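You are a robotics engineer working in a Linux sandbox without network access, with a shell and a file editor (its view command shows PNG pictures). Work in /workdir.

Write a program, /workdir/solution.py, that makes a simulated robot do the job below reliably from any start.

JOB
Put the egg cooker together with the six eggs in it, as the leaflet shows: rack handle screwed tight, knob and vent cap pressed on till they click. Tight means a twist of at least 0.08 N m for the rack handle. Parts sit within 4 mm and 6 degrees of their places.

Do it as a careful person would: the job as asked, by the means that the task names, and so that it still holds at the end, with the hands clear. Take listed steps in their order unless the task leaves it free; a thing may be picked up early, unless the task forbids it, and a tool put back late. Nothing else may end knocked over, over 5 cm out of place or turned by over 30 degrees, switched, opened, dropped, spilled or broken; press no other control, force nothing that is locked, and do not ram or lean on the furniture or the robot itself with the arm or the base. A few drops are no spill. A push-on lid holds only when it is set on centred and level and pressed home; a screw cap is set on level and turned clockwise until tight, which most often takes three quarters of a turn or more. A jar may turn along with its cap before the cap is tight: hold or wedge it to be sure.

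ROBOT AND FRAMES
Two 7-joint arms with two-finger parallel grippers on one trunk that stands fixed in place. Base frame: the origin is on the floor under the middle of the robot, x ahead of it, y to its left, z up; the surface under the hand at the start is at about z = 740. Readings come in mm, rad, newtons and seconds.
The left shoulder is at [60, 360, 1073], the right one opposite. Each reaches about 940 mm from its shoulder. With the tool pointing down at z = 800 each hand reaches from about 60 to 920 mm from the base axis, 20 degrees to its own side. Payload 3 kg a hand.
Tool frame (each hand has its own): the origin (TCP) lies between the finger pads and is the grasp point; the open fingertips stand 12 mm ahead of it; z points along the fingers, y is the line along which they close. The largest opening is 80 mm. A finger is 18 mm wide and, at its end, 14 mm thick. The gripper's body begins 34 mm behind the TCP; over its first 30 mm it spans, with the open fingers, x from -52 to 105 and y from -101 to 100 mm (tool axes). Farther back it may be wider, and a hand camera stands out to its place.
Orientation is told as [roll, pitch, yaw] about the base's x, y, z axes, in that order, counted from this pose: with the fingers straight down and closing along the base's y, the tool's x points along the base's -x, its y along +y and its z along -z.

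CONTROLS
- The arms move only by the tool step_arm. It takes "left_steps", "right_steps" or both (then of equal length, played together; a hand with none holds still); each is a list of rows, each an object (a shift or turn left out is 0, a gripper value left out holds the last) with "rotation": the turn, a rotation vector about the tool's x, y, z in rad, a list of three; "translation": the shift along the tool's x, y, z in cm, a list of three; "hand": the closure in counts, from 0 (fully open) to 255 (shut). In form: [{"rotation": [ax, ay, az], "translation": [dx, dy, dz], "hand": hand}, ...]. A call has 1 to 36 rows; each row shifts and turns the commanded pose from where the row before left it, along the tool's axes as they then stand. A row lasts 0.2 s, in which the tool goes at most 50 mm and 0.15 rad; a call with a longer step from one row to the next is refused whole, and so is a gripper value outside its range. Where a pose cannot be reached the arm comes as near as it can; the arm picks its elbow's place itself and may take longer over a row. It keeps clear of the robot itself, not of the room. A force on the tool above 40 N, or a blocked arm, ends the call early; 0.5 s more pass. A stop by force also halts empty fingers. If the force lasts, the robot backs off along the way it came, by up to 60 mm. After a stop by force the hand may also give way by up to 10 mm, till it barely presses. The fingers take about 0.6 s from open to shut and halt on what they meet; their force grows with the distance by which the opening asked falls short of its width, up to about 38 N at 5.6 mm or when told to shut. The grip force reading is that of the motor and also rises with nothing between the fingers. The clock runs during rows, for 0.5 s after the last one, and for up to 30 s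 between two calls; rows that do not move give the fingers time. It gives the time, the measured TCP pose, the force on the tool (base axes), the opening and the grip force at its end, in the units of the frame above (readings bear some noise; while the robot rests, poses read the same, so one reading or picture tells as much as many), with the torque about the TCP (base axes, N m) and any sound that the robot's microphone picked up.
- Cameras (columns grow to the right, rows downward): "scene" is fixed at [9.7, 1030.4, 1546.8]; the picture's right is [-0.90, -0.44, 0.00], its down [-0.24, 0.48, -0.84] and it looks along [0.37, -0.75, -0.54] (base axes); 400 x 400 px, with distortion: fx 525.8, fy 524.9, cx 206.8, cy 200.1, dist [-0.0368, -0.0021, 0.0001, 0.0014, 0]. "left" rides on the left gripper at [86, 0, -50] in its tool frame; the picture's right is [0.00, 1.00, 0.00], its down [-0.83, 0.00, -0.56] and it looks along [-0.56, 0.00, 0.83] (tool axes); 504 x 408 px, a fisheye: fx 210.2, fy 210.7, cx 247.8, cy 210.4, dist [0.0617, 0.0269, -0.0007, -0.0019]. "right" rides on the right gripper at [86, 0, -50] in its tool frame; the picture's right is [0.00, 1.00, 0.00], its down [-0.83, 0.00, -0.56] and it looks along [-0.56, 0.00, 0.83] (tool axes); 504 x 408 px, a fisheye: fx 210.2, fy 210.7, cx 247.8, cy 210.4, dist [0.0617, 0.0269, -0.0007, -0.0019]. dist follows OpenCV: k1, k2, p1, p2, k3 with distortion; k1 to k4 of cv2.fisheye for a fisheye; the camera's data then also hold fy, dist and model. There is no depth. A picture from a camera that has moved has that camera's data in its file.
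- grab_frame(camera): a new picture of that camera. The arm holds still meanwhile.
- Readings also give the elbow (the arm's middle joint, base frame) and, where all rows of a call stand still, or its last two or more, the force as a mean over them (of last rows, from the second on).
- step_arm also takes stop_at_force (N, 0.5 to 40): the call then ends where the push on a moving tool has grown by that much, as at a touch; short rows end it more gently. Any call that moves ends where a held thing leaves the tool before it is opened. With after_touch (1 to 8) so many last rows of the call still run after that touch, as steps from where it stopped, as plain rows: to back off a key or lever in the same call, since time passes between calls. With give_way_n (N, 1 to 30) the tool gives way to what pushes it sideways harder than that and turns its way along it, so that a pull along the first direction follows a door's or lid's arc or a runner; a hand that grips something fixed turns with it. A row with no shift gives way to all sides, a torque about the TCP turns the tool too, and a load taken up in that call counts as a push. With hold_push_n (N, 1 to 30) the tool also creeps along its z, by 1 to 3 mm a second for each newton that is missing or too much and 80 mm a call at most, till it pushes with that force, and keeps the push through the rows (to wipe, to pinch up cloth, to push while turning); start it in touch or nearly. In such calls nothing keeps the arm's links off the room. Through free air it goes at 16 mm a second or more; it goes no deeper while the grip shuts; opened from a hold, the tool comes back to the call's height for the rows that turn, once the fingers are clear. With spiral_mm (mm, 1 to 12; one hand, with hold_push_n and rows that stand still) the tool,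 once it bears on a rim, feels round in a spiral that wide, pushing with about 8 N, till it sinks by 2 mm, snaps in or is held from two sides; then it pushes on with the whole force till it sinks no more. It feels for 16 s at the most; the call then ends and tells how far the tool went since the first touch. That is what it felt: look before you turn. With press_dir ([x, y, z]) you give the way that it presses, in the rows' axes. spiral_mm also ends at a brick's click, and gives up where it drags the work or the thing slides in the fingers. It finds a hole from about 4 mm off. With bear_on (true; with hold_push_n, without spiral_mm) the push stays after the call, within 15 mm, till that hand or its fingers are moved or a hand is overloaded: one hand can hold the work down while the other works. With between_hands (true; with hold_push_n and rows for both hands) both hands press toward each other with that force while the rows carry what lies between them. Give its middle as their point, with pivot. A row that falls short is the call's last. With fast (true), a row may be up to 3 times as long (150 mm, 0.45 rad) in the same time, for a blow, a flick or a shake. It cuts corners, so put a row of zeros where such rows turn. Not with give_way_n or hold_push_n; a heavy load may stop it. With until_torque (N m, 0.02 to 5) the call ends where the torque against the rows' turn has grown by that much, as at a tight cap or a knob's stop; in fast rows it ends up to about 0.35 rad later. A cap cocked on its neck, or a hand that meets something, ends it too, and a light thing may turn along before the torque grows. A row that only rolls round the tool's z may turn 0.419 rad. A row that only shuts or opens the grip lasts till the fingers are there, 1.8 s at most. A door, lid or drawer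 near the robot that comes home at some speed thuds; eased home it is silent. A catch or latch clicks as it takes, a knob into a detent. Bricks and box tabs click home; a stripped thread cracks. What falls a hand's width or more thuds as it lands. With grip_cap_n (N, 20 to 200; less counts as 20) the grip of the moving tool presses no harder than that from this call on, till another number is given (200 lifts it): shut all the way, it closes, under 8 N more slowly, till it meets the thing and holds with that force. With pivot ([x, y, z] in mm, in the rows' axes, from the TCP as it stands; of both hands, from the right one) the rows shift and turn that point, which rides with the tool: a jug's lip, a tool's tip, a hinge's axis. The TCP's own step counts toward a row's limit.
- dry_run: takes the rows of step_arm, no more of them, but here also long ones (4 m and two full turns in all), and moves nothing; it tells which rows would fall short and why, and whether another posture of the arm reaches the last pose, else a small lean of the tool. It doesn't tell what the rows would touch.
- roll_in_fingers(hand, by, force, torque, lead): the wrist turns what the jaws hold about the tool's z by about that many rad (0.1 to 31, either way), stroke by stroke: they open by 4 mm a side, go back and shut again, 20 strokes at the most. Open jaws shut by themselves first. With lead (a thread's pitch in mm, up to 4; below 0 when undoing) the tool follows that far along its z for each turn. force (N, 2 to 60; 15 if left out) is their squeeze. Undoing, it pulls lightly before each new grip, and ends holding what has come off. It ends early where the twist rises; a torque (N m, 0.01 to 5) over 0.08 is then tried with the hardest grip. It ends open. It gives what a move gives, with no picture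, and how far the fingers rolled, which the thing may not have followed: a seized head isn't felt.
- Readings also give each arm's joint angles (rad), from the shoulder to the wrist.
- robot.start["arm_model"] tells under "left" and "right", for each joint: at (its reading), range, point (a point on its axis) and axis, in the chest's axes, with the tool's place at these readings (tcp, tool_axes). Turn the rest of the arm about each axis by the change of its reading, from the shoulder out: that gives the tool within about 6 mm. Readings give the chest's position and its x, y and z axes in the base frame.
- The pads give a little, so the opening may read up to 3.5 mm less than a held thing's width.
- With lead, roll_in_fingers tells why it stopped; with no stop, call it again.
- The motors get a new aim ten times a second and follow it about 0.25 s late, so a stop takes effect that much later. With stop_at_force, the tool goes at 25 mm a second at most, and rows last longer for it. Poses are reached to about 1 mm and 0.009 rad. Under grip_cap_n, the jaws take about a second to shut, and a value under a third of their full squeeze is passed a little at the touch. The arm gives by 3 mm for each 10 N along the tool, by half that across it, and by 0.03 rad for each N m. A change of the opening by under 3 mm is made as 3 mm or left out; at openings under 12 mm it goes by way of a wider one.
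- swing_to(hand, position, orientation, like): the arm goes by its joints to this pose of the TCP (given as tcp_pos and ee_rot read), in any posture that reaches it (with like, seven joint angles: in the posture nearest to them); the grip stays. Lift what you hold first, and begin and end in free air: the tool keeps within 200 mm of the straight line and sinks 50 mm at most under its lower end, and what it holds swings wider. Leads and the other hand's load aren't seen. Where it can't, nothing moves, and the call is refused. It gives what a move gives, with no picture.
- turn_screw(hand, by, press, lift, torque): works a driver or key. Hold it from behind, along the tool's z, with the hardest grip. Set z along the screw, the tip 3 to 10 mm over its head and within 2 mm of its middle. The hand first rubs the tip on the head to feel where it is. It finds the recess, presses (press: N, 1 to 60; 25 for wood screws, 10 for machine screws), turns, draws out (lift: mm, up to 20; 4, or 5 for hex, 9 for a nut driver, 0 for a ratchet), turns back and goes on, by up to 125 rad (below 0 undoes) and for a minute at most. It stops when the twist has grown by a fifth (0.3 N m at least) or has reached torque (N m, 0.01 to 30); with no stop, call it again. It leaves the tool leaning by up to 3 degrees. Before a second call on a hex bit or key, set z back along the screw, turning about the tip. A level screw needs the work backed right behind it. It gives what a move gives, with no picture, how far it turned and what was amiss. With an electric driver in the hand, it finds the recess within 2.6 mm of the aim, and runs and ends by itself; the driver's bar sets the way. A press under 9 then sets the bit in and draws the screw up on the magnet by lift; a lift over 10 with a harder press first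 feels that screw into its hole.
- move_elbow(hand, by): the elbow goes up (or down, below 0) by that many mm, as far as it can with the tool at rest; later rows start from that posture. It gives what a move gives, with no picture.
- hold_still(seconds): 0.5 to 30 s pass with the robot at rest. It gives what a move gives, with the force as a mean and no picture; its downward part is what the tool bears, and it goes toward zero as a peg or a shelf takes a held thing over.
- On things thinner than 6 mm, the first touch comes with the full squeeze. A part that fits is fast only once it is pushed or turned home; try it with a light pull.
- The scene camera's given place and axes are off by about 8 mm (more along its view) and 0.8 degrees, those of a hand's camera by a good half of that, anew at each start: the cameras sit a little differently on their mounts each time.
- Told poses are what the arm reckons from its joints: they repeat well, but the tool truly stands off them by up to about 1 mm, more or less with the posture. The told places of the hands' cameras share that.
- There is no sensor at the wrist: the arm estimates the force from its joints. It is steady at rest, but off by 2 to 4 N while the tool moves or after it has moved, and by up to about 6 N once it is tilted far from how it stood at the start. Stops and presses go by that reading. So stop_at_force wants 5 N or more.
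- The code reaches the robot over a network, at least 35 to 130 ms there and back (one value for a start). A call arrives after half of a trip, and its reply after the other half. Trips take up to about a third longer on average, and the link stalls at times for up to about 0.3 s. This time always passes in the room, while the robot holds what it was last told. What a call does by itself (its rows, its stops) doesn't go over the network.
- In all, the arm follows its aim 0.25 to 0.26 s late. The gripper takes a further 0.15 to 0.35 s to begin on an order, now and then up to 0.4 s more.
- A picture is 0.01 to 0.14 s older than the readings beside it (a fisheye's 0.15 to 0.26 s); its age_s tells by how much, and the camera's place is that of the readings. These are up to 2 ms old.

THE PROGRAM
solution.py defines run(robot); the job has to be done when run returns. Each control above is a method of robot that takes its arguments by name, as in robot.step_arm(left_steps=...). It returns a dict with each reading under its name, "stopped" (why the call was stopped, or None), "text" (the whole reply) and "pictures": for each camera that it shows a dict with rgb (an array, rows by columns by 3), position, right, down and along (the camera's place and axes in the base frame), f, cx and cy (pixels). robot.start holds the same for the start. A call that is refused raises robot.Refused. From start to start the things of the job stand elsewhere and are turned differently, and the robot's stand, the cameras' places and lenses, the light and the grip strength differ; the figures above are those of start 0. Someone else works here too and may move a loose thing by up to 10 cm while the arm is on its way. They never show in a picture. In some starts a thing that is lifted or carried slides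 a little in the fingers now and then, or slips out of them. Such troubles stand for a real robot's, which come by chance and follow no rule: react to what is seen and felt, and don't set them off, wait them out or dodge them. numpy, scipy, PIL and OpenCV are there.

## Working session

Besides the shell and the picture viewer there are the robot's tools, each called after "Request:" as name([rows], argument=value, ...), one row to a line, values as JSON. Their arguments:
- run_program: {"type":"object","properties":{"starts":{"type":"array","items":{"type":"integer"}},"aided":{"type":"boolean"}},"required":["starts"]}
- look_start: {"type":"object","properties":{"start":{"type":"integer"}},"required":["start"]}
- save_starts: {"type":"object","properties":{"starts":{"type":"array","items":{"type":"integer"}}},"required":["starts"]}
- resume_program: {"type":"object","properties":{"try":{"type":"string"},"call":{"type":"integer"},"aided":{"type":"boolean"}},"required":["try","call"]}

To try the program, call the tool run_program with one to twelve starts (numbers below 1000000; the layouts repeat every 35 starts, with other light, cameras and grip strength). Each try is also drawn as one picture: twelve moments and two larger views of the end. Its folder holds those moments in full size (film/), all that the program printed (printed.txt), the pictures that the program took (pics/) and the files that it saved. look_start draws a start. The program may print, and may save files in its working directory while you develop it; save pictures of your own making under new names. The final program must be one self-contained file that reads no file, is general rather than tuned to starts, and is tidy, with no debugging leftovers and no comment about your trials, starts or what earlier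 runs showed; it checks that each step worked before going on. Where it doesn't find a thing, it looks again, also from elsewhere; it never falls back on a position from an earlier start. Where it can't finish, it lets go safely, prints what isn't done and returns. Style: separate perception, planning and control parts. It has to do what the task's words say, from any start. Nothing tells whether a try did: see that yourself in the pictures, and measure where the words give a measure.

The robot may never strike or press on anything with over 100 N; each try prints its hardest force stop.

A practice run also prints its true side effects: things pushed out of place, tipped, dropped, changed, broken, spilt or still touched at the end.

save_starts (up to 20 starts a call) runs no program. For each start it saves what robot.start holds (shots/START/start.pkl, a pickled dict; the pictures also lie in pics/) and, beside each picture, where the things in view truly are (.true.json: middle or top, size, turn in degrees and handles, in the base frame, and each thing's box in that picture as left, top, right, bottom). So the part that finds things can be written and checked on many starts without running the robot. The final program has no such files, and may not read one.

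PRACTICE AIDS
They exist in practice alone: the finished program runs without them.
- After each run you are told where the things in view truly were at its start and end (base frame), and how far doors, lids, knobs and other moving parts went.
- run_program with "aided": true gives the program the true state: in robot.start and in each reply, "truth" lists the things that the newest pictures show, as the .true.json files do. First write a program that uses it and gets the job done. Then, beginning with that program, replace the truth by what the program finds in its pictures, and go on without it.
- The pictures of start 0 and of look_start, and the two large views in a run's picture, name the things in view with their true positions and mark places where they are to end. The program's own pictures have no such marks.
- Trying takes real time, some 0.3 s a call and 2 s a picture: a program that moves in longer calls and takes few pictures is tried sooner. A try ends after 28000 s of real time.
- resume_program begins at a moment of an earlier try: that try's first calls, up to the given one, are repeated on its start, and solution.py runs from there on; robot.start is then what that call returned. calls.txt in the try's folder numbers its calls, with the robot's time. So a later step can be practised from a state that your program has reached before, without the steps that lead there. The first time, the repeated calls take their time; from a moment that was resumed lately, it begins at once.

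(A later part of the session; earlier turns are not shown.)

Request:
run_program(starts=[222,223,224,225,226,227,228,229,230,231,232,218], aided=true)

```text
start 222: the program ran to its end; ended at 834 s after 385 calls; force stops 0; side effects: none; picture: runs/044_start222/film.png
truly, at the start (base frame, mm): egg cooker base middle [498.0, 40.0, 768.0], turned -90.0 degrees; egg rack middle [482.0, 299.0, 765.0], turned -93.0 degrees; fresh egg middle [413.0, -166.0, 772.0], turned -84.0 degrees; fresh egg middle [666.0, -71.0, 768.0], turned 26.0 degrees; fresh egg middle [420.0, -228.0, 772.0], turned -84.0 degrees; fresh egg middle [491.0, -221.0, 772.0], turned -84.0 degrees; fresh egg middle [426.0, -290.0, 772.0], turned -84.0 degrees; fresh egg middle [497.0, -282.0, 772.0], turned -84.0 degrees; upper tier middle [657.0, 280.0, 799.0], turned -92.0 degrees; poaching cup middle [667.0, 130.0, 756.0], turned -90.0 degrees; poaching cup middle [768.0, -102.0, 756.0], turned 180.0 degrees; poaching cup middle [673.0, 14.0, 756.0], turned 165.0 degrees; poaching cup middle [786.0, -5.0, 756.0], turned 27.0 degrees; cooker lid middle [672.0, -244.0, 778.0], turned -9.0 degrees; water beaker middle [589.0, -99.0, 773.0], turned -177.0 degrees; rack handle middle [407.0, -95.0, 762.0], turned -90.0 degrees
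truly, at the end (base frame, mm): egg cooker base middle [497.0, 40.0, 768.0], turned -90.0 degrees; egg rack middle [528.0, 40.0, 805.0], turned -90.0 degrees; fresh egg middle [563.0, 41.0, 813.0], turned 3.0 degrees; fresh egg middle [493.0, 40.0, 812.0], turned -59.0 degrees; fresh egg middle [492.0, 100.0, 812.0], turned -121.0 degrees; fresh egg middle [493.0, -20.0, 813.0], turned -103.0 degrees; fresh egg middle [563.0, -19.0, 812.0], turned -28.0 degrees; upper tier middle [530.0, 40.0, 847.0], turned -90.0 degrees; poaching cup middle [562.0, -9.0, 878.0], turned -79.0 degrees; poaching cup middle [497.0, -10.0, 878.0], turned -176.0 degrees; poaching cup middle [562.0, 91.0, 878.0], turned 165.0 degrees; poaching cup middle [497.0, 90.0, 878.0], turned 142.0 degrees; cooker lid middle [529.0, 41.0, 914.0], turned -90.0 degrees; water beaker middle [416.0, 0.0, 787.0], turned -137.0 degrees; steam vent cap middle [529.0, 41.0, 954.0], turned 154.0 degrees; timer knob middle [418.0, 78.0, 779.0], turned -125.0 degrees

start 223: the program ran to its end; ended at 807 s after 360 calls; force stops 0; side effects: none; picture: runs/044_start223/film.png
truly, at the start (base frame, mm): egg cooker base middle [547.0, -110.0, 768.0], turned -90.0 degrees; egg rack middle [493.0, 155.0, 765.0], turned -91.0 degrees; fresh egg middle [457.0, -326.0, 772.0], turned -96.0 degrees; fresh egg middle [529.0, -333.0, 772.0], turned -96.0 degrees; fresh egg middle [451.0, -388.0, 772.0], turned -96.0 degrees; fresh egg middle [523.0, -395.0, 772.0], turned -96.0 degrees; fresh egg middle [445.0, -450.0, 772.0], turned -96.0 degrees; fresh egg middle [517.0, -457.0, 772.0], turned -96.0 degrees; upper tier middle [720.0, 144.0, 799.0], turned 13.0 degrees; poaching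 cup middle [725.0, -7.0, 756.0], turned -107.0 degrees; poaching cup middle [706.0, -91.0, 756.0], turned -90.0 degrees; poaching cup middle [732.0, -202.0, 756.0], turned -80.0 degrees; poaching cup middle [812.0, -94.0, 756.0], turned -90.0 degrees; cooker lid middle [714.0, -375.0, 778.0], turned -89.0 degrees; water beaker middle [591.0, -257.0, 773.0], turned -87.0 degrees; rack handle middle [524.0, -255.0, 752.0], turned 158.0 degrees
truly, at the end (base frame, mm): egg cooker base middle [548.0, -111.0, 768.0], turned -90.0 degrees; egg rack middle [580.0, -111.0, 805.0], turned -89.0 degrees; fresh egg middle [616.0, -170.0, 813.0], turned -24.0 degrees; fresh egg middle [543.0, -51.0, 813.0], turned -19.0 degrees; fresh egg middle [546.0, -171.0, 813.0], turned -115.0 degrees; fresh egg middle [545.0, -111.0, 813.0], turned 64.0 degrees; upper tier middle [581.0, -110.0, 847.0], turned 90.0 degrees; poaching cup middle [547.0, -61.0, 878.0], turned -105.0 degrees; poaching cup middle [613.0, -160.0, 878.0], turned 80.0 degrees; poaching cup middle [549.0, -161.0, 878.0], turned -84.0 degrees; poaching cup middle [614.0, -60.0, 878.0], turned -86.0 degrees; cooker lid middle [583.0, -110.0, 914.0], turned -90.0 degrees; water beaker middle [467.0, -151.0, 787.0], turned -127.0 degrees; steam vent cap middle [583.0, -110.0, 954.0], turned -111.0 degrees; timer knob middle [469.0, -73.0, 779.0], turned 171.0 degrees; dye box middle [492.0, -555.0, 748.0], turned -2.0 degrees

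start 224: the program ran to its end; ended at 1121 s after 481 calls; force stops 0; side effects: none; picture: runs/044_start224/film.png
truly, at the start (base frame, mm): egg cooker base middle [503.0, -6.0, 768.0], turned -90.0 degrees; egg rack middle [523.0, 286.0, 765.0], turned 179.0 degrees; fresh egg middle [375.0, -237.0, 768.0], turned -86.0 degrees; fresh egg middle [498.0, -248.0, 772.0], turned -94.0 degrees; fresh egg middle [422.0, -305.0, 772.0], turned -94.0 degrees; fresh egg middle [758.0, -181.0, 768.0], turned -173.0 degrees; fresh egg middle [417.0, -367.0, 772.0], turned -94.0 degrees; fresh egg middle [772.0, -283.0, 768.0], turned -31.0 degrees; upper tier middle [714.0, 241.0, 799.0], turned -87.0 degrees; poaching cup middle [718.0, 71.0, 756.0], turned -88.0 degrees; poaching cup middle [668.0, -20.0, 756.0], turned -75.0 degrees; poaching cup middle [667.0, -100.0, 756.0], turned -90.0 degrees; poaching cup middle [767.0, -36.0, 756.0], turned -84.0 degrees; cooker lid middle [637.0, -272.0, 778.0], turned -88.0 degrees; water beaker middle [530.0, -176.0, 773.0], turned -87.0 degrees; rack handle middle [455.0, -157.0, 752.0], turned -81.0 degrees
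truly, at the end (base frame, mm): egg cooker base middle [503.0, -6.0, 768.0], turned -90.0 degrees; egg rack middle [535.0, -8.0, 805.0], turned 90.0 degrees; fresh egg middle [570.0, -7.0, 813.0], turned -46.0 degrees; fresh egg middle [570.0, -67.0, 812.0], turned -30.0 degrees; fresh egg middle [570.0, 53.0, 813.0], turned -5.0 degrees; fresh egg middle [500.0, -8.0, 813.0], turned -33.0 degrees; fresh egg middle [500.0, -68.0, 813.0], turned -124.0 degrees; fresh egg middle [499.0, 52.0, 813.0], turned 36.0 degrees; upper tier middle [536.0, -7.0, 847.0], turned -90.0 degrees; poaching cup middle [570.0, -58.0, 878.0], turned -93.0 degrees; poaching cup middle [505.0, 43.0, 878.0], turned -56.0 degrees; poaching cup middle [503.0, -57.0, 878.0], turned -2.0 degrees; poaching cup middle [569.0, 44.0, 878.0], turned -83.0 degrees; cooker lid middle [536.0, -7.0, 914.0], turned -90.0 degrees; water beaker middle [422.0, -46.0, 787.0], turned -56.0 degrees; steam vent cap middle [536.0, -7.0, 954.0], turned -26.0 degrees

start 225: the program ran to its end; ended at 1292 s after 556 calls; force stops 0; side effects: none; picture: runs/044_start225/film.png
truly, at the start (base frame, mm): egg cooker base middle [547.0, -110.0, 768.0], turned -90.0 degrees; egg rack middle [556.0, 151.0, 765.0], turned -97.0 degrees; fresh egg middle [475.0, -351.0, 772.0], turned -85.0 degrees; fresh egg middle [547.0, -345.0, 772.0], turned -85.0 degrees; fresh egg middle [480.0, -413.0, 772.0], turned -85.0 degrees; fresh egg middle [552.0, -407.0, 772.0], turned -85.0 degrees; fresh egg middle [401.0, -468.0, 768.0], turned 66.0 degrees; fresh egg middle [557.0, -469.0, 772.0], turned -85.0 degrees; upper tier middle [774.0, 144.0, 799.0], turned 85.0 degrees; poaching cup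 middle [723.0, -26.0, 756.0], turned -92.0 degrees; poaching cup middle [738.0, -103.0, 756.0], turned -87.0 degrees; poaching cup middle [704.0, -210.0, 756.0], turned -89.0 degrees; poaching cup middle [820.0, -199.0, 756.0], turned -86.0 degrees; cooker lid middle [762.0, -383.0, 778.0], turned -79.0 degrees; water beaker middle [534.0, -251.0, 773.0], turned -19.0 degrees; rack handle middle [438.0, -251.0, 752.0], turned 151.0 degrees
truly, at the end (base frame, mm): egg cooker base middle [547.0, -110.0, 768.0], turned -90.0 degrees; egg rack middle [580.0, -109.0, 805.0], turned -89.0 degrees; fresh egg middle [546.0, -169.0, 813.0], turned -164.0 degrees; fresh egg middle [544.0, -49.0, 813.0], turned -9.0 degrees; fresh egg middle [615.0, -168.0, 812.0], turned 120.0 degrees; fresh egg middle [545.0, -109.0, 812.0], turned 61.0 degrees; upper tier middle [581.0, -111.0, 847.0], turned 90.0 degrees; poaching cup middle [613.0, -59.0, 878.0], turned -90.0 degrees; poaching cup middle [549.0, -161.0, 878.0], turned -73.0 degrees; poaching cup middle [612.0, -161.0, 878.0], turned -56.0 degrees; poaching cup middle [549.0, -60.0, 878.0], turned -85.0 degrees; cooker lid middle [582.0, -111.0, 914.0], turned -89.0 degrees; water beaker middle [467.0, -150.0, 787.0], turned -69.0 degrees; steam vent cap middle [582.0, -111.0, 954.0], turned -97.0 degrees; timer knob middle [469.0, -72.0, 779.0], turned -25.0 degrees; dye box middle [492.0, -555.0, 748.0], turned -2.0 degrees

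start 226: the program ran to its end; ended at 844 s after 395 calls; force stops 0; side effects: none; picture: runs/044_start226/film.png
truly, at the start (base frame, mm): egg cooker base middle [447.0, -110.0, 768.0], turned -90.0 degrees; egg rack middle [381.0, 139.0, 765.0], turned -87.0 degrees; fresh egg middle [376.0, -334.0, 772.0], turned -99.0 degrees; fresh egg middle [447.0, -346.0, 772.0], turned -99.0 degrees; fresh egg middle [366.0, -396.0, 772.0], turned -99.0 degrees; fresh egg middle [437.0, -407.0, 772.0], turned -99.0 degrees; fresh egg middle [356.0, -457.0, 772.0], turned -99.0 degrees; fresh egg middle [428.0, -468.0, 772.0], turned -99.0 degrees; upper tier middle [585.0, 146.0, 799.0], turned -88.0 degrees; poaching cup middle [701.0, -192.0, 756.0], turned -163.0 degrees; poaching cup middle [655.0, -100.0, 756.0], turned -122.0 degrees; poaching cup middle [712.0, -301.0, 756.0], turned -171.0 degrees; poaching cup middle [725.0, 85.0, 756.0], turned 98.0 degrees; cooker lid middle [579.0, -360.0, 778.0], turned -91.0 degrees; water beaker middle [317.0, -264.0, 773.0], turned -156.0 degrees; rack handle middle [434.0, -248.0, 752.0], turned 175.0 degrees
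truly, at the end (base frame, mm): egg cooker base middle [449.0, -112.0, 768.0], turned -89.0 degrees; egg rack middle [481.0, -111.0, 805.0], turned -88.0 degrees; fresh egg middle [518.0, -169.0, 813.0], turned -50.0 degrees; fresh egg middle [448.0, -172.0, 813.0], turned -164.0 degrees; fresh egg middle [446.0, -112.0, 812.0], turned 92.0 degrees; upper tier middle [482.0, -111.0, 847.0], turned 91.0 degrees; poaching cup middle [451.0, -160.0, 878.0], turned -161.0 degrees; poaching cup middle [514.0, -59.0, 878.0], turned -101.0 degrees; poaching cup middle [449.0, -61.0, 878.0], turned -175.0 degrees; poaching cup middle [516.0, -160.0, 878.0], turned 100.0 degrees; cooker lid middle [483.0, -110.0, 914.0], turned -89.0 degrees; water beaker middle [368.0, -154.0, 787.0], turned -158.0 degrees; steam vent cap middle [483.0, -110.0, 954.0], turned -88.0 degrees; timer knob middle [370.0, -75.0, 779.0], turned -37.0 degrees; dye box middle [392.0, -555.0, 748.0], turned -2.0 degrees; pulp tray middle [402.0, -401.0, 749.0], turned -99.0 degrees

start 227: the program ran to its end; ended at 873 s after 382 calls; force stops 0; side effects: none; picture: runs/044_start227/film.png
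truly, at the start (base frame, mm): egg cooker base middle [494.0, 51.0, 768.0], turned -90.0 degrees; egg rack middle [457.0, 290.0, 765.0], turned -87.0 degrees; fresh egg middle [434.0, -188.0, 772.0], turned -92.0 degrees; fresh egg middle [506.0, -191.0, 772.0], turned -92.0 degrees; fresh egg middle [432.0, -250.0, 772.0], turned -92.0 degrees; fresh egg middle [499.0, -112.0, 768.0], turned -11.0 degrees; fresh egg middle [348.0, -297.0, 768.0], turned 152.0 degrees; fresh egg middle [501.0, -315.0, 772.0], turned -92.0 degrees; upper tier middle [625.0, 280.0, 799.0], turned -89.0 degrees; poaching cup middle [759.0, 313.0, 756.0], turned -100.0 degrees; poaching cup middle [661.0, -70.0, 756.0], turned 105.0 degrees; poaching cup middle [777.0, -189.0, 756.0], turned -173.0 degrees; poaching cup middle [672.0, 59.0, 756.0], turned 76.0 degrees; cooker lid middle [634.0, -230.0, 778.0], turned -91.0 degrees; water beaker middle [772.0, -82.0, 773.0], turned 20.0 degrees; rack handle middle [404.0, -107.0, 762.0], turned -98.0 degrees
truly, at the end (base frame, mm): egg cooker base middle [493.0, 52.0, 768.0], turned -90.0 degrees; egg rack middle [526.0, 51.0, 805.0], turned -89.0 degrees; fresh egg middle [492.0, -10.0, 813.0], turned -104.0 degrees; fresh egg middle [562.0, -8.0, 813.0], turned -141.0 degrees; fresh egg middle [491.0, 50.0, 813.0], turned -39.0 degrees; fresh egg middle [561.0, 52.0, 813.0], turned 134.0 degrees; fresh egg middle [489.0, 110.0, 812.0], turned -28.0 degrees; upper tier middle [526.0, 52.0, 847.0], turned -90.0 degrees; poaching cup middle [559.0, 3.0, 878.0], turned -104.0 degrees; poaching cup middle [492.0, 102.0, 878.0], turned 129.0 degrees; poaching cup middle [494.0, 0.0, 878.0], turned -172.0 degrees; poaching cup middle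 [557.0, 102.0, 878.0], turned 76.0 degrees; cooker lid middle [526.0, 52.0, 914.0], turned -89.0 degrees; water beaker middle [411.0, 12.0, 787.0], turned 20.0 degrees; steam vent cap middle [526.0, 52.0, 954.0], turned 72.0 degrees; timer knob middle [415.0, 90.0, 779.0], turned -29.0 degrees

start 228: the program ran to its end; ended at 858 s after 371 calls; force stops 0; side effects: none; picture: runs/044_start228/film.png
truly, at the start (base frame, mm): egg cooker base middle [553.0, 54.0, 768.0], turned -87.0 degrees; egg rack middle [500.0, 299.0, 765.0], turned -88.0 degrees; fresh egg middle [458.0, -177.0, 772.0], turned -86.0 degrees; fresh egg middle [530.0, -173.0, 772.0], turned -86.0 degrees; fresh egg middle [437.0, -100.0, 768.0], turned 87.0 degrees; fresh egg middle [534.0, -234.0, 772.0], turned -86.0 degrees; fresh egg middle [466.0, -301.0, 772.0], turned -86.0 degrees; fresh egg middle [538.0, -296.0, 772.0], turned -86.0 degrees; upper tier middle [740.0, 304.0, 799.0], turned 15.0 degrees; poaching cup middle [733.0, 130.0, 756.0], turned 103.0 degrees; poaching cup middle [711.0, -17.0, 756.0], turned -90.0 degrees; poaching cup middle [806.0, 14.0, 756.0], turned -74.0 degrees; poaching cup middle [836.0, -72.0, 756.0], turned -6.0 degrees; cooker lid middle [713.0, -242.0, 778.0], turned 105.0 degrees; water beaker middle [590.0, -90.0, 773.0], turned -92.0 degrees; rack handle middle [525.0, -91.0, 752.0], turned 27.0 degrees
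truly, at the end (base frame, mm): egg cooker base middle [553.0, 54.0, 768.0], turned -87.0 degrees; egg rack middle [585.0, 56.0, 805.0], turned -87.0 degrees; fresh egg middle [550.0, 54.0, 813.0], turned 112.0 degrees; fresh egg middle [623.0, -2.0, 813.0], turned -140.0 degrees; fresh egg middle [620.0, 58.0, 813.0], turned 109.0 degrees; fresh egg middle [553.0, -6.0, 813.0], turned -105.0 degrees; fresh egg middle [547.0, 114.0, 813.0], turned -21.0 degrees; upper tier middle [585.0, 56.0, 847.0], turned 93.0 degrees; poaching cup middle [549.0, 104.0, 878.0], turned 116.0 degrees; poaching cup middle [620.0, 8.0, 878.0], turned 73.0 degrees; poaching cup middle [556.0, 4.0, 878.0], turned 178.0 degrees; poaching cup middle [616.0, 107.0, 878.0], turned 8.0 degrees; cooker lid middle [584.0, 56.0, 914.0], turned 93.0 degrees; water beaker middle [474.0, 9.0, 787.0], turned -40.0 degrees; steam vent cap middle [584.0, 56.0, 954.0], turned -122.0 degrees; timer knob middle [472.0, 88.0, 779.0], turned 144.0 degrees

start 229: the program ran to its end; ended at 846 s after 382 calls; force stops 0; side effects: none; picture: runs/044_start229/film.png
truly, at the start (base frame, mm): egg cooker base middle [427.0, -7.0, 768.0], turned -94.0 degrees; egg rack middle [395.0, 244.0, 765.0], turned -171.0 degrees; fresh egg middle [368.0, -220.0, 772.0], turned -90.0 degrees; fresh egg middle [440.0, -220.0, 772.0], turned -90.0 degrees; fresh egg middle [368.0, -282.0, 772.0], turned -90.0 degrees; fresh egg middle [440.0, -282.0, 772.0], turned -90.0 degrees; fresh egg middle [368.0, -344.0, 772.0], turned -90.0 degrees; fresh egg middle [465.0, -431.0, 761.0], turned 5.0 degrees; upper tier middle [592.0, 240.0, 799.0], turned -92.0 degrees; poaching cup middle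 [719.0, 262.0, 756.0], turned -91.0 degrees; poaching cup middle [604.0, 89.0, 756.0], turned -87.0 degrees; poaching cup middle [602.0, -36.0, 756.0], turned -82.0 degrees; poaching cup middle [702.0, -85.0, 756.0], turned -32.0 degrees; cooker lid middle [644.0, -269.0, 778.0], turned -65.0 degrees; water beaker middle [482.0, -162.0, 773.0], turned -90.0 degrees; rack handle middle [318.0, -160.0, 752.0], turned -89.0 degrees
truly, at the end (base frame, mm): egg cooker base middle [427.0, -8.0, 768.0], turned -94.0 degrees; egg rack middle [459.0, -10.0, 805.0], turned -94.0 degrees; fresh egg middle [493.0, -13.0, 813.0], turned -61.0 degrees; fresh egg middle [428.0, 52.0, 813.0], turned -139.0 degrees; fresh egg middle [424.0, -7.0, 812.0], turned 176.0 degrees; fresh egg middle [419.0, -67.0, 813.0], turned -115.0 degrees; fresh egg middle [498.0, 47.0, 813.0], turned -100.0 degrees; fresh egg middle [489.0, -73.0, 813.0], turned -107.0 degrees; upper tier middle [460.0, -10.0, 847.0], turned -94.0 degrees; poaching cup middle [490.0, -62.0, 878.0], turned -86.0 degrees; poaching cup middle [497.0, 37.0, 878.0], turned -83.0 degrees; poaching cup middle [431.0, 42.0, 878.0], turned -81.0 degrees; poaching cup middle [424.0, -59.0, 878.0], turned -34.0 degrees; cooker lid middle [461.0, -9.0, 914.0], turned -94.0 degrees; water beaker middle [342.0, -41.0, 787.0], turned -133.0 degrees; steam vent cap middle [461.0, -9.0, 954.0], turned 109.0 degrees

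start 230: the program ran to its end; ended at 824 s after 390 calls; force stops 0; side effects: none; picture: runs/044_start230/film.png
truly, at the start (base frame, mm): egg cooker base middle [547.0, -10.0, 768.0], turned -90.0 degrees; egg rack middle [498.0, 311.0, 765.0], turned 72.0 degrees; fresh egg middle [483.0, -216.0, 772.0], turned -90.0 degrees; fresh egg middle [555.0, -216.0, 772.0], turned -90.0 degrees; fresh egg middle [483.0, -278.0, 772.0], turned -90.0 degrees; fresh egg middle [555.0, -278.0, 772.0], turned -90.0 degrees; fresh egg middle [483.0, -340.0, 772.0], turned -90.0 degrees; fresh egg middle [555.0, -340.0, 772.0], turned -90.0 degrees; upper tier middle [755.0, 243.0, 799.0], turned -108.0 degrees; poaching cup middle [715.0, 66.0, 756.0], turned -166.0 degrees; poaching cup middle [726.0, -15.0, 756.0], turned -96.0 degrees; poaching cup middle [712.0, -94.0, 756.0], turned -97.0 degrees; poaching cup middle [810.0, -63.0, 756.0], turned -103.0 degrees; cooker lid middle [702.0, -280.0, 778.0], turned -83.0 degrees; water beaker middle [533.0, 160.0, 773.0], turned 8.0 degrees; rack handle middle [452.0, -155.0, 762.0], turned -89.0 degrees
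truly, at the end (base frame, mm): egg cooker base middle [547.0, -9.0, 768.0], turned -90.0 degrees; egg rack middle [580.0, -9.0, 805.0], turned 90.0 degrees; fresh egg middle [545.0, 51.0, 813.0], turned -49.0 degrees; fresh egg middle [545.0, -9.0, 813.0], turned 25.0 degrees; fresh egg middle [544.0, -69.0, 813.0], turned -28.0 degrees; fresh egg middle [615.0, -9.0, 813.0], turned -98.0 degrees; fresh egg middle [614.0, -69.0, 813.0], turned -26.0 degrees; upper tier middle [581.0, -10.0, 847.0], turned -90.0 degrees; poaching cup middle [549.0, 41.0, 878.0], turned 114.0 degrees; poaching cup middle [613.0, 41.0, 878.0], turned -89.0 degrees; poaching cup middle [548.0, -59.0, 878.0], turned -11.0 degrees; poaching cup middle [613.0, -59.0, 878.0], turned -156.0 degrees; cooker lid middle [581.0, -11.0, 914.0], turned -90.0 degrees; water beaker middle [466.0, -50.0, 787.0], turned 8.0 degrees; steam vent cap middle [581.0, -11.0, 954.0], turned 111.0 degrees; timer knob middle [469.0, 29.0, 779.0], turned -97.0 degrees

start 231: the program ran to its end; ended at 839 s after 374 calls; force stops 0; side effects: none; picture: runs/044_start231/film.png
truly, at the start (base frame, mm): egg cooker base middle [403.0, 39.0, 768.0], turned -91.0 degrees; egg rack middle [351.0, 293.0, 765.0], turned 178.0 degrees; fresh egg middle [288.0, -117.0, 768.0], turned 24.0 degrees; fresh egg middle [409.0, -187.0, 772.0], turned -93.0 degrees; fresh egg middle [334.0, -245.0, 772.0], turned -93.0 degrees; fresh egg middle [406.0, -249.0, 772.0], turned -93.0 degrees; fresh egg middle [253.0, -280.0, 768.0], turned -53.0 degrees; fresh egg middle [403.0, -311.0, 772.0], turned -93.0 degrees; upper tier middle [542.0, 290.0, 799.0], turned -92.0 degrees; poaching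 cup middle [564.0, 124.0, 756.0], turned 11.0 degrees; poaching cup middle [682.0, -102.0, 756.0], turned 125.0 degrees; poaching cup middle [567.0, -50.0, 756.0], turned -90.0 degrees; poaching cup middle [685.0, 233.0, 756.0], turned 87.0 degrees; cooker lid middle [541.0, -196.0, 778.0], turned 93.0 degrees; water beaker middle [432.0, -112.0, 773.0], turned -90.0 degrees; rack handle middle [379.0, -110.0, 752.0], turned -137.0 degrees
truly, at the end (base frame, mm): egg cooker base middle [403.0, 38.0, 768.0], turned -91.0 degrees; egg rack middle [435.0, 37.0, 805.0], turned -91.0 degrees; fresh egg middle [400.0, 38.0, 813.0], turned -46.0 degrees; fresh egg middle [400.0, 98.0, 813.0], turned -140.0 degrees; fresh egg middle [470.0, 97.0, 813.0], turned -148.0 degrees; fresh egg middle [399.0, -22.0, 812.0], turned -120.0 degrees; fresh egg middle [470.0, 37.0, 813.0], turned -53.0 degrees; fresh egg middle [469.0, -23.0, 813.0], turned -144.0 degrees; upper tier middle [436.0, 38.0, 847.0], turned -91.0 degrees; poaching cup middle [405.0, 87.0, 878.0], turned -21.0 degrees; poaching cup middle [469.0, 87.0, 878.0], turned 128.0 degrees; poaching cup middle [401.0, -13.0, 878.0], turned -53.0 degrees; poaching cup middle [468.0, -13.0, 878.0], turned 86.0 degrees; cooker lid middle [435.0, 37.0, 914.0], turned 89.0 degrees; water beaker middle [319.0, -1.0, 787.0], turned -69.0 degrees; steam vent cap middle [435.0, 37.0, 954.0], turned -128.0 degrees

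start 232: the program ran to its end; ended at 1267 s after 534 calls; force stops 0; side effects: none; picture: runs/044_start232/film.png
truly, at the start (base frame, mm): egg cooker base middle [611.0, -54.0, 768.0], turned -90.0 degrees; egg rack middle [525.0, 217.0, 765.0], turned -89.0 degrees; fresh egg middle [535.0, -276.0, 772.0], turned -102.0 degrees; fresh egg middle [606.0, -291.0, 772.0], turned -102.0 degrees; fresh egg middle [522.0, -337.0, 772.0], turned -102.0 degrees; fresh egg middle [593.0, -352.0, 772.0], turned -102.0 degrees; fresh egg middle [509.0, -397.0, 772.0], turned -102.0 degrees; fresh egg middle [580.0, -412.0, 772.0], turned -102.0 degrees; upper tier middle [738.0, 214.0, 799.0], turned 89.0 degrees; poaching cup middle [790.0, 42.0, 756.0], turned -94.0 degrees; poaching cup middle [767.0, -60.0, 756.0], turned -90.0 degrees; poaching cup middle [814.0, -146.0, 756.0], turned 100.0 degrees; poaching cup middle [883.0, -275.0, 756.0], turned 104.0 degrees; cooker lid middle [737.0, -322.0, 778.0], turned -88.0 degrees; water beaker middle [844.0, -39.0, 773.0], turned -166.0 degrees; rack handle middle [568.0, -196.0, 752.0], turned 159.0 degrees
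truly, at the end (base frame, mm): egg cooker base middle [652.0, -65.0, 768.0], turned -93.0 degrees; egg rack middle [685.0, -67.0, 805.0], turned -93.0 degrees; fresh egg middle [647.0, -125.0, 813.0], turned -22.0 degrees; fresh egg middle [720.0, -68.0, 813.0], turned -158.0 degrees; fresh egg middle [723.0, -8.0, 813.0], turned -36.0 degrees; fresh egg middle [650.0, -65.0, 813.0], turned 19.0 degrees; fresh egg middle [653.0, -5.0, 812.0], turned -33.0 degrees; fresh egg middle [717.0, -128.0, 813.0], turned -15.0 degrees; upper tier middle [685.0, -66.0, 847.0], turned 88.0 degrees; poaching cup middle [720.0, -19.0, 878.0], turned 155.0 degrees; poaching cup middle [716.0, -118.0, 878.0], turned 41.0 degrees; poaching cup middle [654.0, -16.0, 878.0], turned 105.0 degrees; poaching cup middle [651.0, -117.0, 878.0], turned -56.0 degrees; cooker lid middle [686.0, -66.0, 914.0], turned -92.0 degrees; water beaker middle [570.0, -101.0, 787.0], turned -155.0 degrees; steam vent cap middle [686.0, -66.0, 954.0], turned -116.0 degrees

start 218: the program ran to its end; ended at 908 s after 401 calls; force stops 0; side effects: none; picture: runs/044_start218/film.png
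truly, at the start (base frame, mm): egg cooker base middle [584.0, 44.0, 768.0], turned -91.0 degrees; egg rack middle [567.0, 287.0, 765.0], turned -95.0 degrees; fresh egg middle [533.0, -183.0, 772.0], turned -94.0 degrees; fresh egg middle [581.0, -104.0, 768.0], turned -88.0 degrees; fresh egg middle [530.0, -245.0, 772.0], turned -94.0 degrees; fresh egg middle [601.0, -249.0, 772.0], turned -94.0 degrees; fresh egg middle [526.0, -307.0, 772.0], turned -94.0 degrees; fresh egg middle [597.0, -311.0, 772.0], turned -94.0 degrees; upper tier middle [739.0, 295.0, 799.0], turned -86.0 degrees; poaching cup middle [756.0, 127.0, 756.0], turned -92.0 degrees; poaching cup middle [767.0, 40.0, 756.0], turned -90.0 degrees; poaching cup middle [806.0, -42.0, 756.0], turned 112.0 degrees; poaching cup middle [854.0, 63.0, 756.0], turned 126.0 degrees; cooker lid middle [776.0, -235.0, 778.0], turned -92.0 degrees; water beaker middle [638.0, -103.0, 773.0], turned -96.0 degrees; rack handle middle [482.0, -111.0, 762.0], turned -103.0 degrees
truly, at the end (base frame, mm): egg cooker base middle [584.0, 44.0, 768.0], turned -91.0 degrees; egg rack middle [615.0, 43.0, 805.0], turned -91.0 degrees; fresh egg middle [581.0, 103.0, 813.0], turned -46.0 degrees; fresh egg middle [580.0, 43.0, 813.0], turned -177.0 degrees; fresh egg middle [580.0, -17.0, 812.0], turned -31.0 degrees; fresh egg middle [650.0, 42.0, 813.0], turned -154.0 degrees; fresh egg middle [650.0, -18.0, 812.0], turned -31.0 degrees; upper tier middle [618.0, 42.0, 847.0], turned -91.0 degrees; poaching cup middle [650.0, -9.0, 878.0], turned -81.0 degrees; poaching cup middle [650.0, 93.0, 878.0], turned -89.0 degrees; poaching cup middle [587.0, 93.0, 878.0], turned -133.0 degrees; poaching cup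 middle [584.0, -7.0, 878.0], turned -66.0 degrees; cooker lid middle [618.0, 41.0, 914.0], turned -90.0 degrees; water beaker middle [502.0, 5.0, 787.0], turned -78.0 degrees; steam vent cap middle [618.0, 41.0, 954.0], turned 165.0 degrees; timer knob middle [507.0, 83.0, 779.0], turned 60.0 degrees
```

```bash
cd /workdir; for d in runs/044_*; do echo "== $d $(cat $d/printed.txt | head -3)"; grep -n "TROUBLE\|Traceback" $d/log.txt | cut -c1-150; done; echo; grep -h "stop_at_force': 10" runs/044_*/log.txt | wc -l;  grep -h "stop_at_force': 10" runs/044_*/log.txt | grep stopped | cut -c1-200; grep -n "base" runs/044_start232/log.txt | grep -v "0\.[3-9].* \[ *-\?[01]\.[0-9]* *-\?[01]\.[0-9]* " | head
```

```text
== runs/044_start218 
136:> TROUBLE the rack isn't where it was
== runs/044_start222 
== runs/044_start223 
== runs/044_start224 
408:> TROUBLE the egg has slid in the fingers
527:> TROUBLE the left hand has lost its hold
531:> TROUBLE the poaching cup slipped out of the fingers
642:> TROUBLE the right hand has lost its hold
646:> TROUBLE the poaching cup slipped out of the fingers
== runs/044_start225 
189:> TROUBLE the right hand has lost its hold
193:> TROUBLE the egg slipped out of the fingers
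297:> TROUBLE the right hand has lost its hold
301:> TROUBLE the egg slipped out of the fingers
537:> TROUBLE the right hand has lost its hold
541:> TROUBLE the egg slipped out of the fingers
764:> TROUBLE the right hand has lost its hold
768:> TROUBLE the poaching cup slipped out of the fingers
== runs/044_start226 
598:> TROUBLE the vent cap isn't where it was
== runs/044_start227 
68:> TROUBLE the timer knob isn't where it was
== runs/044_start228 
== runs/044_start229 
== runs/044_start230 
388:> TROUBLE the upper tier has slid in the fingers
577:> TROUBLE the lid isn't where it was
== runs/044_start231 
== runs/044_start232 
176:> TROUBLE the hand didn't get round the vent cap

192
182:>   locate base 0.15 [ -1.2 -11.4   0. ] [ 0.   0.  -2.9]
673:>   locate base 0 [0. 0. 0.] [0. 0. 0.]
```

```bash
cd /workdir && python3 dev/final.py && cp solution.py /tmp/solution_045.py && rm -rf /tmp/src_045 && cp -r src /tmp/src_045 && wc solution.py && grep -n "DEV\|open(\|pickle\|truth" solution.py | head; diff /tmp/solution_041.py solution.py
```

```text
unused shows_to 158 {'eye'}
once ['run']
never read set()
2627 lines 134383 bytes
  2626  15844 134383 solution.py
1904a1905,1908
> class Knock(Trouble):
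>     """The hand has met something where nothing was known to be; any part may have been moved there."""
> 
> 
1994c1998
<             raise Trouble(stopped or f"the {self.side} arm fell short")
---
>             raise Knock(stopped) if stopped else Trouble(f"the {self.side} arm fell short")
2110a2115,2121
>     def come_down(self, pose, opening):
>         """Takes the empty hand to the pose; it feels its way once it is low enough to meet a part that was moved."""
>         depth = max(0, TABLE + TIER.height - pose.to_world(BODY_SKIN)[:, 2].min())
>         self.travel(pose.raised(depth), opening)
>         if depth and not self.arm.feel_to(pose, 5, 10):
>             raise Knock(f"something is in the way of the {self.arm.side} hand")
> 
2277c2288
<         self.travel(pick.hand.raised(rise + 10), pick.grip.wide)
---
>         self.come_down(pick.hand.raised(rise + 10), pick.grip.wide)
2288c2299
<             raise Trouble(f"the hand didn't get round the {part.shape.name}")
---
>             raise Knock(f"the hand didn't get round the {part.shape.name}")
2336c2347
<         self.travel(move.pick.hand.raised(10), 0)
---
>         self.come_down(move.pick.hand.raised(10), 0)
2406c2417
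<             raise Trouble(f"something lies where the {part.shape.name} was to be set down", place.part_pose.p)
---
>             raise Knock(f"something lies where the {part.shape.name} was to be set down", place.part_pose.p)
2580c2591
<                     self.look_again(unsure, everywhere=len(setbacks) % 4 == 0)
---
>                     self.look_again(unsure, everywhere=len(setbacks) % 4 == 0 or setbacks[-1] is Knock)
```

```bash
cd /workdir && sed -n 160,195p runs/044_start232/log.txt | cut -c1-260
```

```text
#113 step l 3  t296.2 [714.5, 225.0, 852.9] [-0.1, -0.1, -1.0] F [-0.1, -0.3, -1.9] w 15.5 g 25.1  
#114 step l 9 {'stop_at_force': 5} t298.4 [714.8, 224.6, 845.7] [0.0, 0.2, -1.2] F [-0.3, -1.0, -2.0] w 15.5 g 24.8 stopped in row 8 (left hand): touch 
#115 step l 1  t299.5 [715.0, 224.6, 845.9] [0.0, 0.2, -1.2] F [-0.2, -1.2, 0.2] w 21.8 g 0.1  
#116 step l 5  t301.1 [714.8, 224.8, 865.2] [0.0, 0.2, -1.2] F [0.0, 0.0, -1.0] w 21.8 g 0.1  
#117 step l 3  t302.2 [714.9, 225.1, 890.2] [0.0, 0.2, -1.2] F [-0.1, 0.1, 0.2] w 21.8 g 0.1  
#118 shot 35 left 
>   locate upper tier 0.8 [ 0.1 -0.2  0.4] [-0.  -0.   0.1]
> plan vent cap SHIFT right 20.0 [(9.0, array([ 513., -198.,  760.]), 10, 169), (6.0, array([ 625., -224.,  760.]), 10, 79)]
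#119 step l 13  t322.4 [399.8, 519.5, 1081.5] [0.2, 0.2, 0.1] F [0.5, -1.1, 0.3] w 21.8 g 0.2  
#120 step r 25  t328.1 [511.9, -197.3, 827.4] [0.0, 10.1, 169.3] F [0.5, 0.7, 2.0] w 34.4 g 0.2  
#121 step r 11 {'stop_at_force': 10} t330.9 [513.9, -198.1, 777.7] [0.0, 10.0, 168.8] F [1.7, 1.8, 1.3] w 34.4 g 0.1  
#122 shot 36 right 
>   locate vent cap 0.67 [-0.5  0.8 -0. ] [0. 0. 0.]
#123 step r 2  t331.9 [512.6, -196.3, 775.5] [0.0, 9.7, 169.2] F [2.9, 1.2, 4.9] w 34.4 g 0.0  
#124 step r 5 {'stop_at_force': 8} t333.0 [513.2, -196.5, 773.8] [-0.1, 9.9, 168.9] F [1.3, 0.0, 1.1] w 34.4 g 0.1 stopped in row 3 (right hand): touch 
#125 step r 3  t334.2 [512.6, -197.0, 804.0] [-0.1, 9.9, 168.9] F [0.4, -0.2, 0.6] w 34.4 g 0.1  
> TROUBLE the hand didn't get round the vent cap
#126 step r 12  t337.1 [512.1, -195.6, 1020.1] [0.0, 9.9, 168.9] F [-0.2, -0.8, 1.3] w 34.4 g 0.1  
#127 step r 27  t343.3 [513.0, -198.0, 952.1] [0.0, 5.7, -26.1] F [0.9, -0.3, 0.9] w 79.9 g 0.0  
#128 shot 37 right 
#129 step r 13  t346.6 [513.1, -196.7, 952.1] [-0.1, 5.7, 65.8] F [0.6, 0.1, 1.4] w 79.9 g 0.0  
#130 shot 38 right 
>   locate base 0.15 [ -1.2 -11.4   0. ] [ 0.   0.  -2.9]
>   locate rack handle 0.91 [-0.8 -0.3  0. ] [-0.   0.  -0.1]
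>   locate vent cap 0.77 [ 1.5 -1.8  0. ] [ 0.  0. -0.]
>   locate egg 0.79 [-1.9  1.3  0. ] [0. 0. 0.]
>   locate egg 0.86 [-1.7 -0.   0. ] [ 0.  0. -0.]
>   locate egg 0.81 [-0.8  0.2  0. ] [ 0.  0. -0.]
>   locate egg 0.88 [-0.8  0.2  0. ] [ 0.  0. -0.]
>   locate egg 0.83 [-1.2  1.4  0. ] [ 0.  0. -0.]
>   locate egg 0.8 [-1.7  0.3  0. ] [ 0.  0. -0.]
>   locate water beaker 0.22 [ 6.1 -1.2  0. ] [-0.   0.  -2.1]
> guesses water beaker [(0.62, array([ 492., -186.,  756.]), 86), (0.45, array([ 585., -154.,  784.]), 130), (0.34, array([ 487., -264.,  786.]), 130), (0.27, array([ 505., -245.,  780.]), 3)]
#131 step r 10  t379.2 [400.5, -519.7, 1081.3] [-0.2, -0.2, 0.1] F [0.6, -0.2, 1.1] w 79.9 g 0.1  
#132 step r 11  t382.0 [474.4, -168.0, 842.3] [-0.3, 0.2, -47.9] F [1.0, -0.6, 1.0] w 79.9 g 0.1  
#133 shot 39 right 
```

```bash
cd /workdir && sed -n 195,260p runs/044_start232/log.txt | cut -c1-220; head -30 runs/044_start232/log.txt | cut -c1-220; cat runs/044_start232/printed.txt | tail -30 | cut -c1-200
```

```text
#133 shot 39 right 
#134 step r 9  t384.5 [469.5, -190.3, 843.7] [0.0, 0.1, 9.8] F [0.4, -0.3, 0.9] w 79.9 g 0.0  
#135 shot 40 right 
#136 step r 9  t387.0 [521.3, -118.7, 842.7] [0.0, 0.1, 66.9] F [1.2, -0.4, 0.6] w 79.9 g 0.1  
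#137 shot 41 right 
#138 step r 16  t390.9 [515.7, -185.0, 842.8] [-0.2, 0.2, -178.6] F [0.5, 0.5, 1.2] w 79.9 g 0.0  
#139 shot 42 right 
> EXAMINED water beaker 0.69 [ 492. -186.  756.] [ 491.8 -185.2  754.7] 86
#140 step r 25  t405.5 [400.5, -520.6, 1079.6] [0.1, 0.2, 0.0] F [2.1, -0.5, 1.1] w 79.9 g 0.0  
#141 swin r 0 {'position': [400.0, -520.0, 1080.0], 'orientation': [0, 0, 0], 'like': [-0.4396979676846518, -0.5430803364663341, 2.0654673877872448e-07, 2.5805774250056377, -1.2858800804856878e-05, 1.1039784328279179, -0
#142 step l 5  t412.1 [389.9, 379.7, 1009.1] [0.3, 15.3, 0.0] F [0.2, -0.4, 0.7] w 79.9 g 0.1  
#143 shot 43 left 
#144 step l 11  t414.9 [644.6, 314.3, 1055.7] [0.3, 14.8, -70.0] F [-0.8, -0.5, -0.4] w 79.9 g 0.1  
#145 shot 44 left 
#146 step l 9  t417.4 [667.0, 146.6, 1064.3] [-0.1, 8.1, -9.9] F [0.2, 0.7, -1.2] w 79.9 g 0.2  
#147 shot 45 left 
#148 step l 20  t422.1 [413.9, 232.4, 1060.5] [0.2, 9.9, -150.1] F [-0.4, -0.9, -0.7] w 79.9 g 0.2  
#149 shot 46 left 
#150 step l 26  t428.1 [374.4, 155.6, 1010.1] [0.0, 15.2, 40.1] F [0.7, -0.2, 0.3] w 79.9 g 0.0  
#151 shot 47 left 
#152 step l 10  t430.7 [400.1, 519.8, 1081.9] [0.3, 0.0, -0.1] F [0.5, -0.7, -0.4] w 79.9 g 0.1  
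#153 step r 5  t432.4 [389.7, -379.8, 1008.4] [-0.2, 14.9, -0.1] F [0.9, -0.5, 0.3] w 79.9 g 0.2  
#154 shot 48 right 
#155 step r 11  t435.2 [644.3, -313.8, 1053.2] [0.1, 15.1, 70.3] F [0.4, -0.6, 1.3] w 79.9 g 0.1  
#156 shot 49 right 
#157 step r 9  t437.7 [667.1, -146.0, 1064.4] [0.0, 8.1, 9.8] F [0.6, -0.3, 1.7] w 79.9 g 0.0  
#158 shot 50 right 
#159 step r 20  t442.4 [414.6, -233.1, 1060.7] [-0.1, 9.9, 150.3] F [1.5, 0.4, 1.7] w 79.9 g 0.0  
#160 shot 51 right 
#161 step r 26  t448.3 [373.8, -154.8, 1008.7] [0.0, 14.9, -40.2] F [0.9, -0.2, 0.3] w 79.9 g 0.0  
#162 shot 52 right 
>   locate base 0.67 [-0.2  0.6  0. ] [0.  0.  0.1]
>   locate rack 0.59 [-0.8 -0.   0. ] [ 0.  0. -0.]
>   locate upper tier 0.69 [-0.1 -0.3  0. ] [-0.  -0.   0.2]
>   locate lid 0.58 [-0.   0.5  0. ] [0.  0.  0.3]
>   locate poaching cup 0.67 [-0.9  0.8  0. ] [0. 0. 0.]
>   locate poaching cup 0.51 [-0.6 -0.5  0. ] [ 0.   0.  -0.1]
>   locate poaching cup 0.51 [ 0.1 -0.9  0. ] [0. 0. 0.]
>   locate rack handle 0.81 [0.6 0.7 0. ] [ 0.  -0.   0.1]
>   locate vent cap 0.67 [-0.2  0.5  0. ] [0. 0. 0.]
>   locate egg 0.73 [ 2.  -1.1  0. ] [0. 0. 0.]
>   locate egg 0.75 [1.8 0.5 0. ] [ 0.  0. -0.]
>   locate egg 0.81 [0.5 0.4 0. ] [0. 0. 0.]
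>   locate egg 0.77 [0.7 0.5 0. ] [ 0.  0. -0.]
>   locate egg 0.75 [ 0.8 -1.1  0. ] [ 0.  0. -0.]
>   locate egg 0.68 [1.7 0.2 0. ] [0. 0. 0.]
>   locate water beaker 0.37 [ 0.  -0.5  0. ] [-0.   0.   0.8]
> plan upper tier SHIFT left 27.5 [(18.0, array([715., 224., 845.]), 0, -1), (18.0, array([715., 225., 846.]), 0, -1)]
#163 step r 10  t467.0 [400.6, -520.6, 1080.1] [0.1, -0.3, 0.3] F [0.6, -0.3, 1.2] w 79.9 g 0.1  
#164 step l 15  t470.6 [715.6, 223.0, 880.0] [0.1, -0.2, -0.8] F [0.1, -0.8, -0.5] w 26.3 g 0.1  
#165 shot 53 left 
>   locate upper tier 0.81 [ 0.2  0.5 -0.1] [ 0.   0.  -0.2]
#166 step l 2  t471.8 [715.1, 224.0, 875.5] [0.1, -0.2, -0.8] F [0.3, -0.9, -0.8] w 26.3 g 0.1  
#167 step l 8 {'stop_at_force': 8} t473.9 [715.2, 224.9, 844.8] [-0.1, 0.1, -1.2] F [0.6, -0.1, -0.5] w 26.3 g 0.1  
#168 step l 1 {'grip_cap_n': 200} t475.1 [715.1, 224.9, 844.4] [-0.2, 0.6, -1.1] F [1.1, -1.0, -0.2] w 15.5 g 24.6  
#169 step l 4  t476.4 [714.9, 225.3, 860.1] [-0.2, 0.6, -1.2] F [0.7, -0.3, -3.3] w 15.5 g 25.3  
#170 shot 54 left 
>   LIFTED
>   held upper tier [ 0.8   0.7   0.64 -0.02] [0.2 0.2 0.2] [ 0.  -0.1 -0.1]
#171 step l 2  t477.7 [715.6, 224.3, 864.0] [0.1, -0.2, -1.2] F [-0.1, -0.2, -2.7] w 15.5 g 25.2  
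#172 shot 55 left 
>   held upper tier [ 0.8   0.7   0.64 -0.09] [0.6 0.1 0. ] [ 0.1 -0.  -0.1]
>   AIM 55 upper tier [715.99 224.72 817.99] None
#173 step l 3  t479.2 [714.8, 225.2, 850.6] [-0.2, 0.7, -0.8] F [0.9, -0.2, -2.4] w 15.5 g 25.6  
#174 step l 9 {'stop_at_force': 5} t481.4 [714.9, 225.6, 844.9] [-0.2, 0.7, -0.8] F [0.4, 0.0, -1.3] w 15.5 g 25.2 stopped in row 8 (left hand): touch 
#175 step l 1  t482.5 [715.0, 225.6, 845.0] [-0.2, 0.6, -0.8] F [0.5, 0.1, 0.4] w 21.8 g 0.1  
#1 step r 6  t1.9 [400.1, -520.3, 1079.5] [0.0, 0.1, 0.0] F [1.5, -0.5, 1.7] w 79.9 g 0.0  
#2 step l 7  t3.9 [429.3, 340.0, 1009.0] [0.0, 15.1, -0.2] F [1.0, 0.4, -0.7] w 79.9 g 0.2  
#3 shot 0 left 
#4 step l 11  t6.7 [684.4, 274.4, 1055.3] [0.2, 14.8, -69.9] F [0.4, -0.3, 1.1] w 79.9 g 0.0  
#5 shot 1 left 
#6 step l 9  t9.3 [707.8, 106.8, 1063.3] [0.3, 8.2, -9.7] F [1.0, 0.3, 0.5] w 79.9 g 0.1  
#7 shot 2 left 
#8 step l 20  t14.0 [454.1, 193.0, 1059.6] [0.2, 10.1, -150.0] F [0.8, -0.8, -0.9] w 79.9 g 0.1  
#9 shot 3 left 
#10 step l 26  t19.9 [414.2, 115.2, 1009.9] [0.2, 15.3, 39.9] F [0.8, 0.9, -0.3] w 79.9 g 0.0  
#11 shot 4 left 
#12 step l 11  t22.7 [398.8, 519.9, 1079.0] [-0.2, -0.1, 0.0] F [1.1, -0.9, 1.0] w 79.9 g 0.1  
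#13 step r 6  t24.6 [430.0, -339.1, 1009.0] [0.1, 15.1, 0.0] F [-0.8, -0.3, 0.4] w 79.9 g 0.1  
#14 shot 5 right 
#15 step r 11  t27.4 [683.7, -274.0, 1056.3] [-0.1, 15.1, 70.2] F [0.6, -0.2, 0.8] w 79.9 g 0.0  
#16 shot 6 right 
#17 step r 9  t29.9 [707.4, -106.8, 1064.1] [-0.2, 7.8, 9.9] F [0.3, 0.1, 0.7] w 79.9 g 0.1  
#18 shot 7 right 
#19 step r 20  t34.6 [454.3, -191.4, 1060.5] [-0.1, 9.8, 149.8] F [1.3, 0.5, 1.6] w 79.9 g 0.0  
#20 shot 8 right 
#21 step r 26  t40.5 [413.9, -115.1, 1009.8] [0.1, 15.0, -40.0] F [-0.1, -0.3, 0.6] w 79.9 g 0.1  
#22 shot 9 right 
> leaflet [(0.86, array([1004.,  -48.,  873.])), (0.25, array([960., -52., 873.]))]
> find water beaker 0.39 [842.8 -40.  773. ] 0.0
> find rack handle 0.83 [ 567.8 -197.3  752. ] 1.38
> find timer knob 0.85 [876.6  67.4 749. ] 0.0
> find vent cap 0.93 [ 514.  -198.   747.4] 0.0
> find egg 0.86 [ 579.6 -412.7  770.6] 0.0
> find egg 0.85 [ 605.4 -291.7  771.5] 0.0
> find egg 0.81 [ 522.3 -337.4  770.4] 0.0
```

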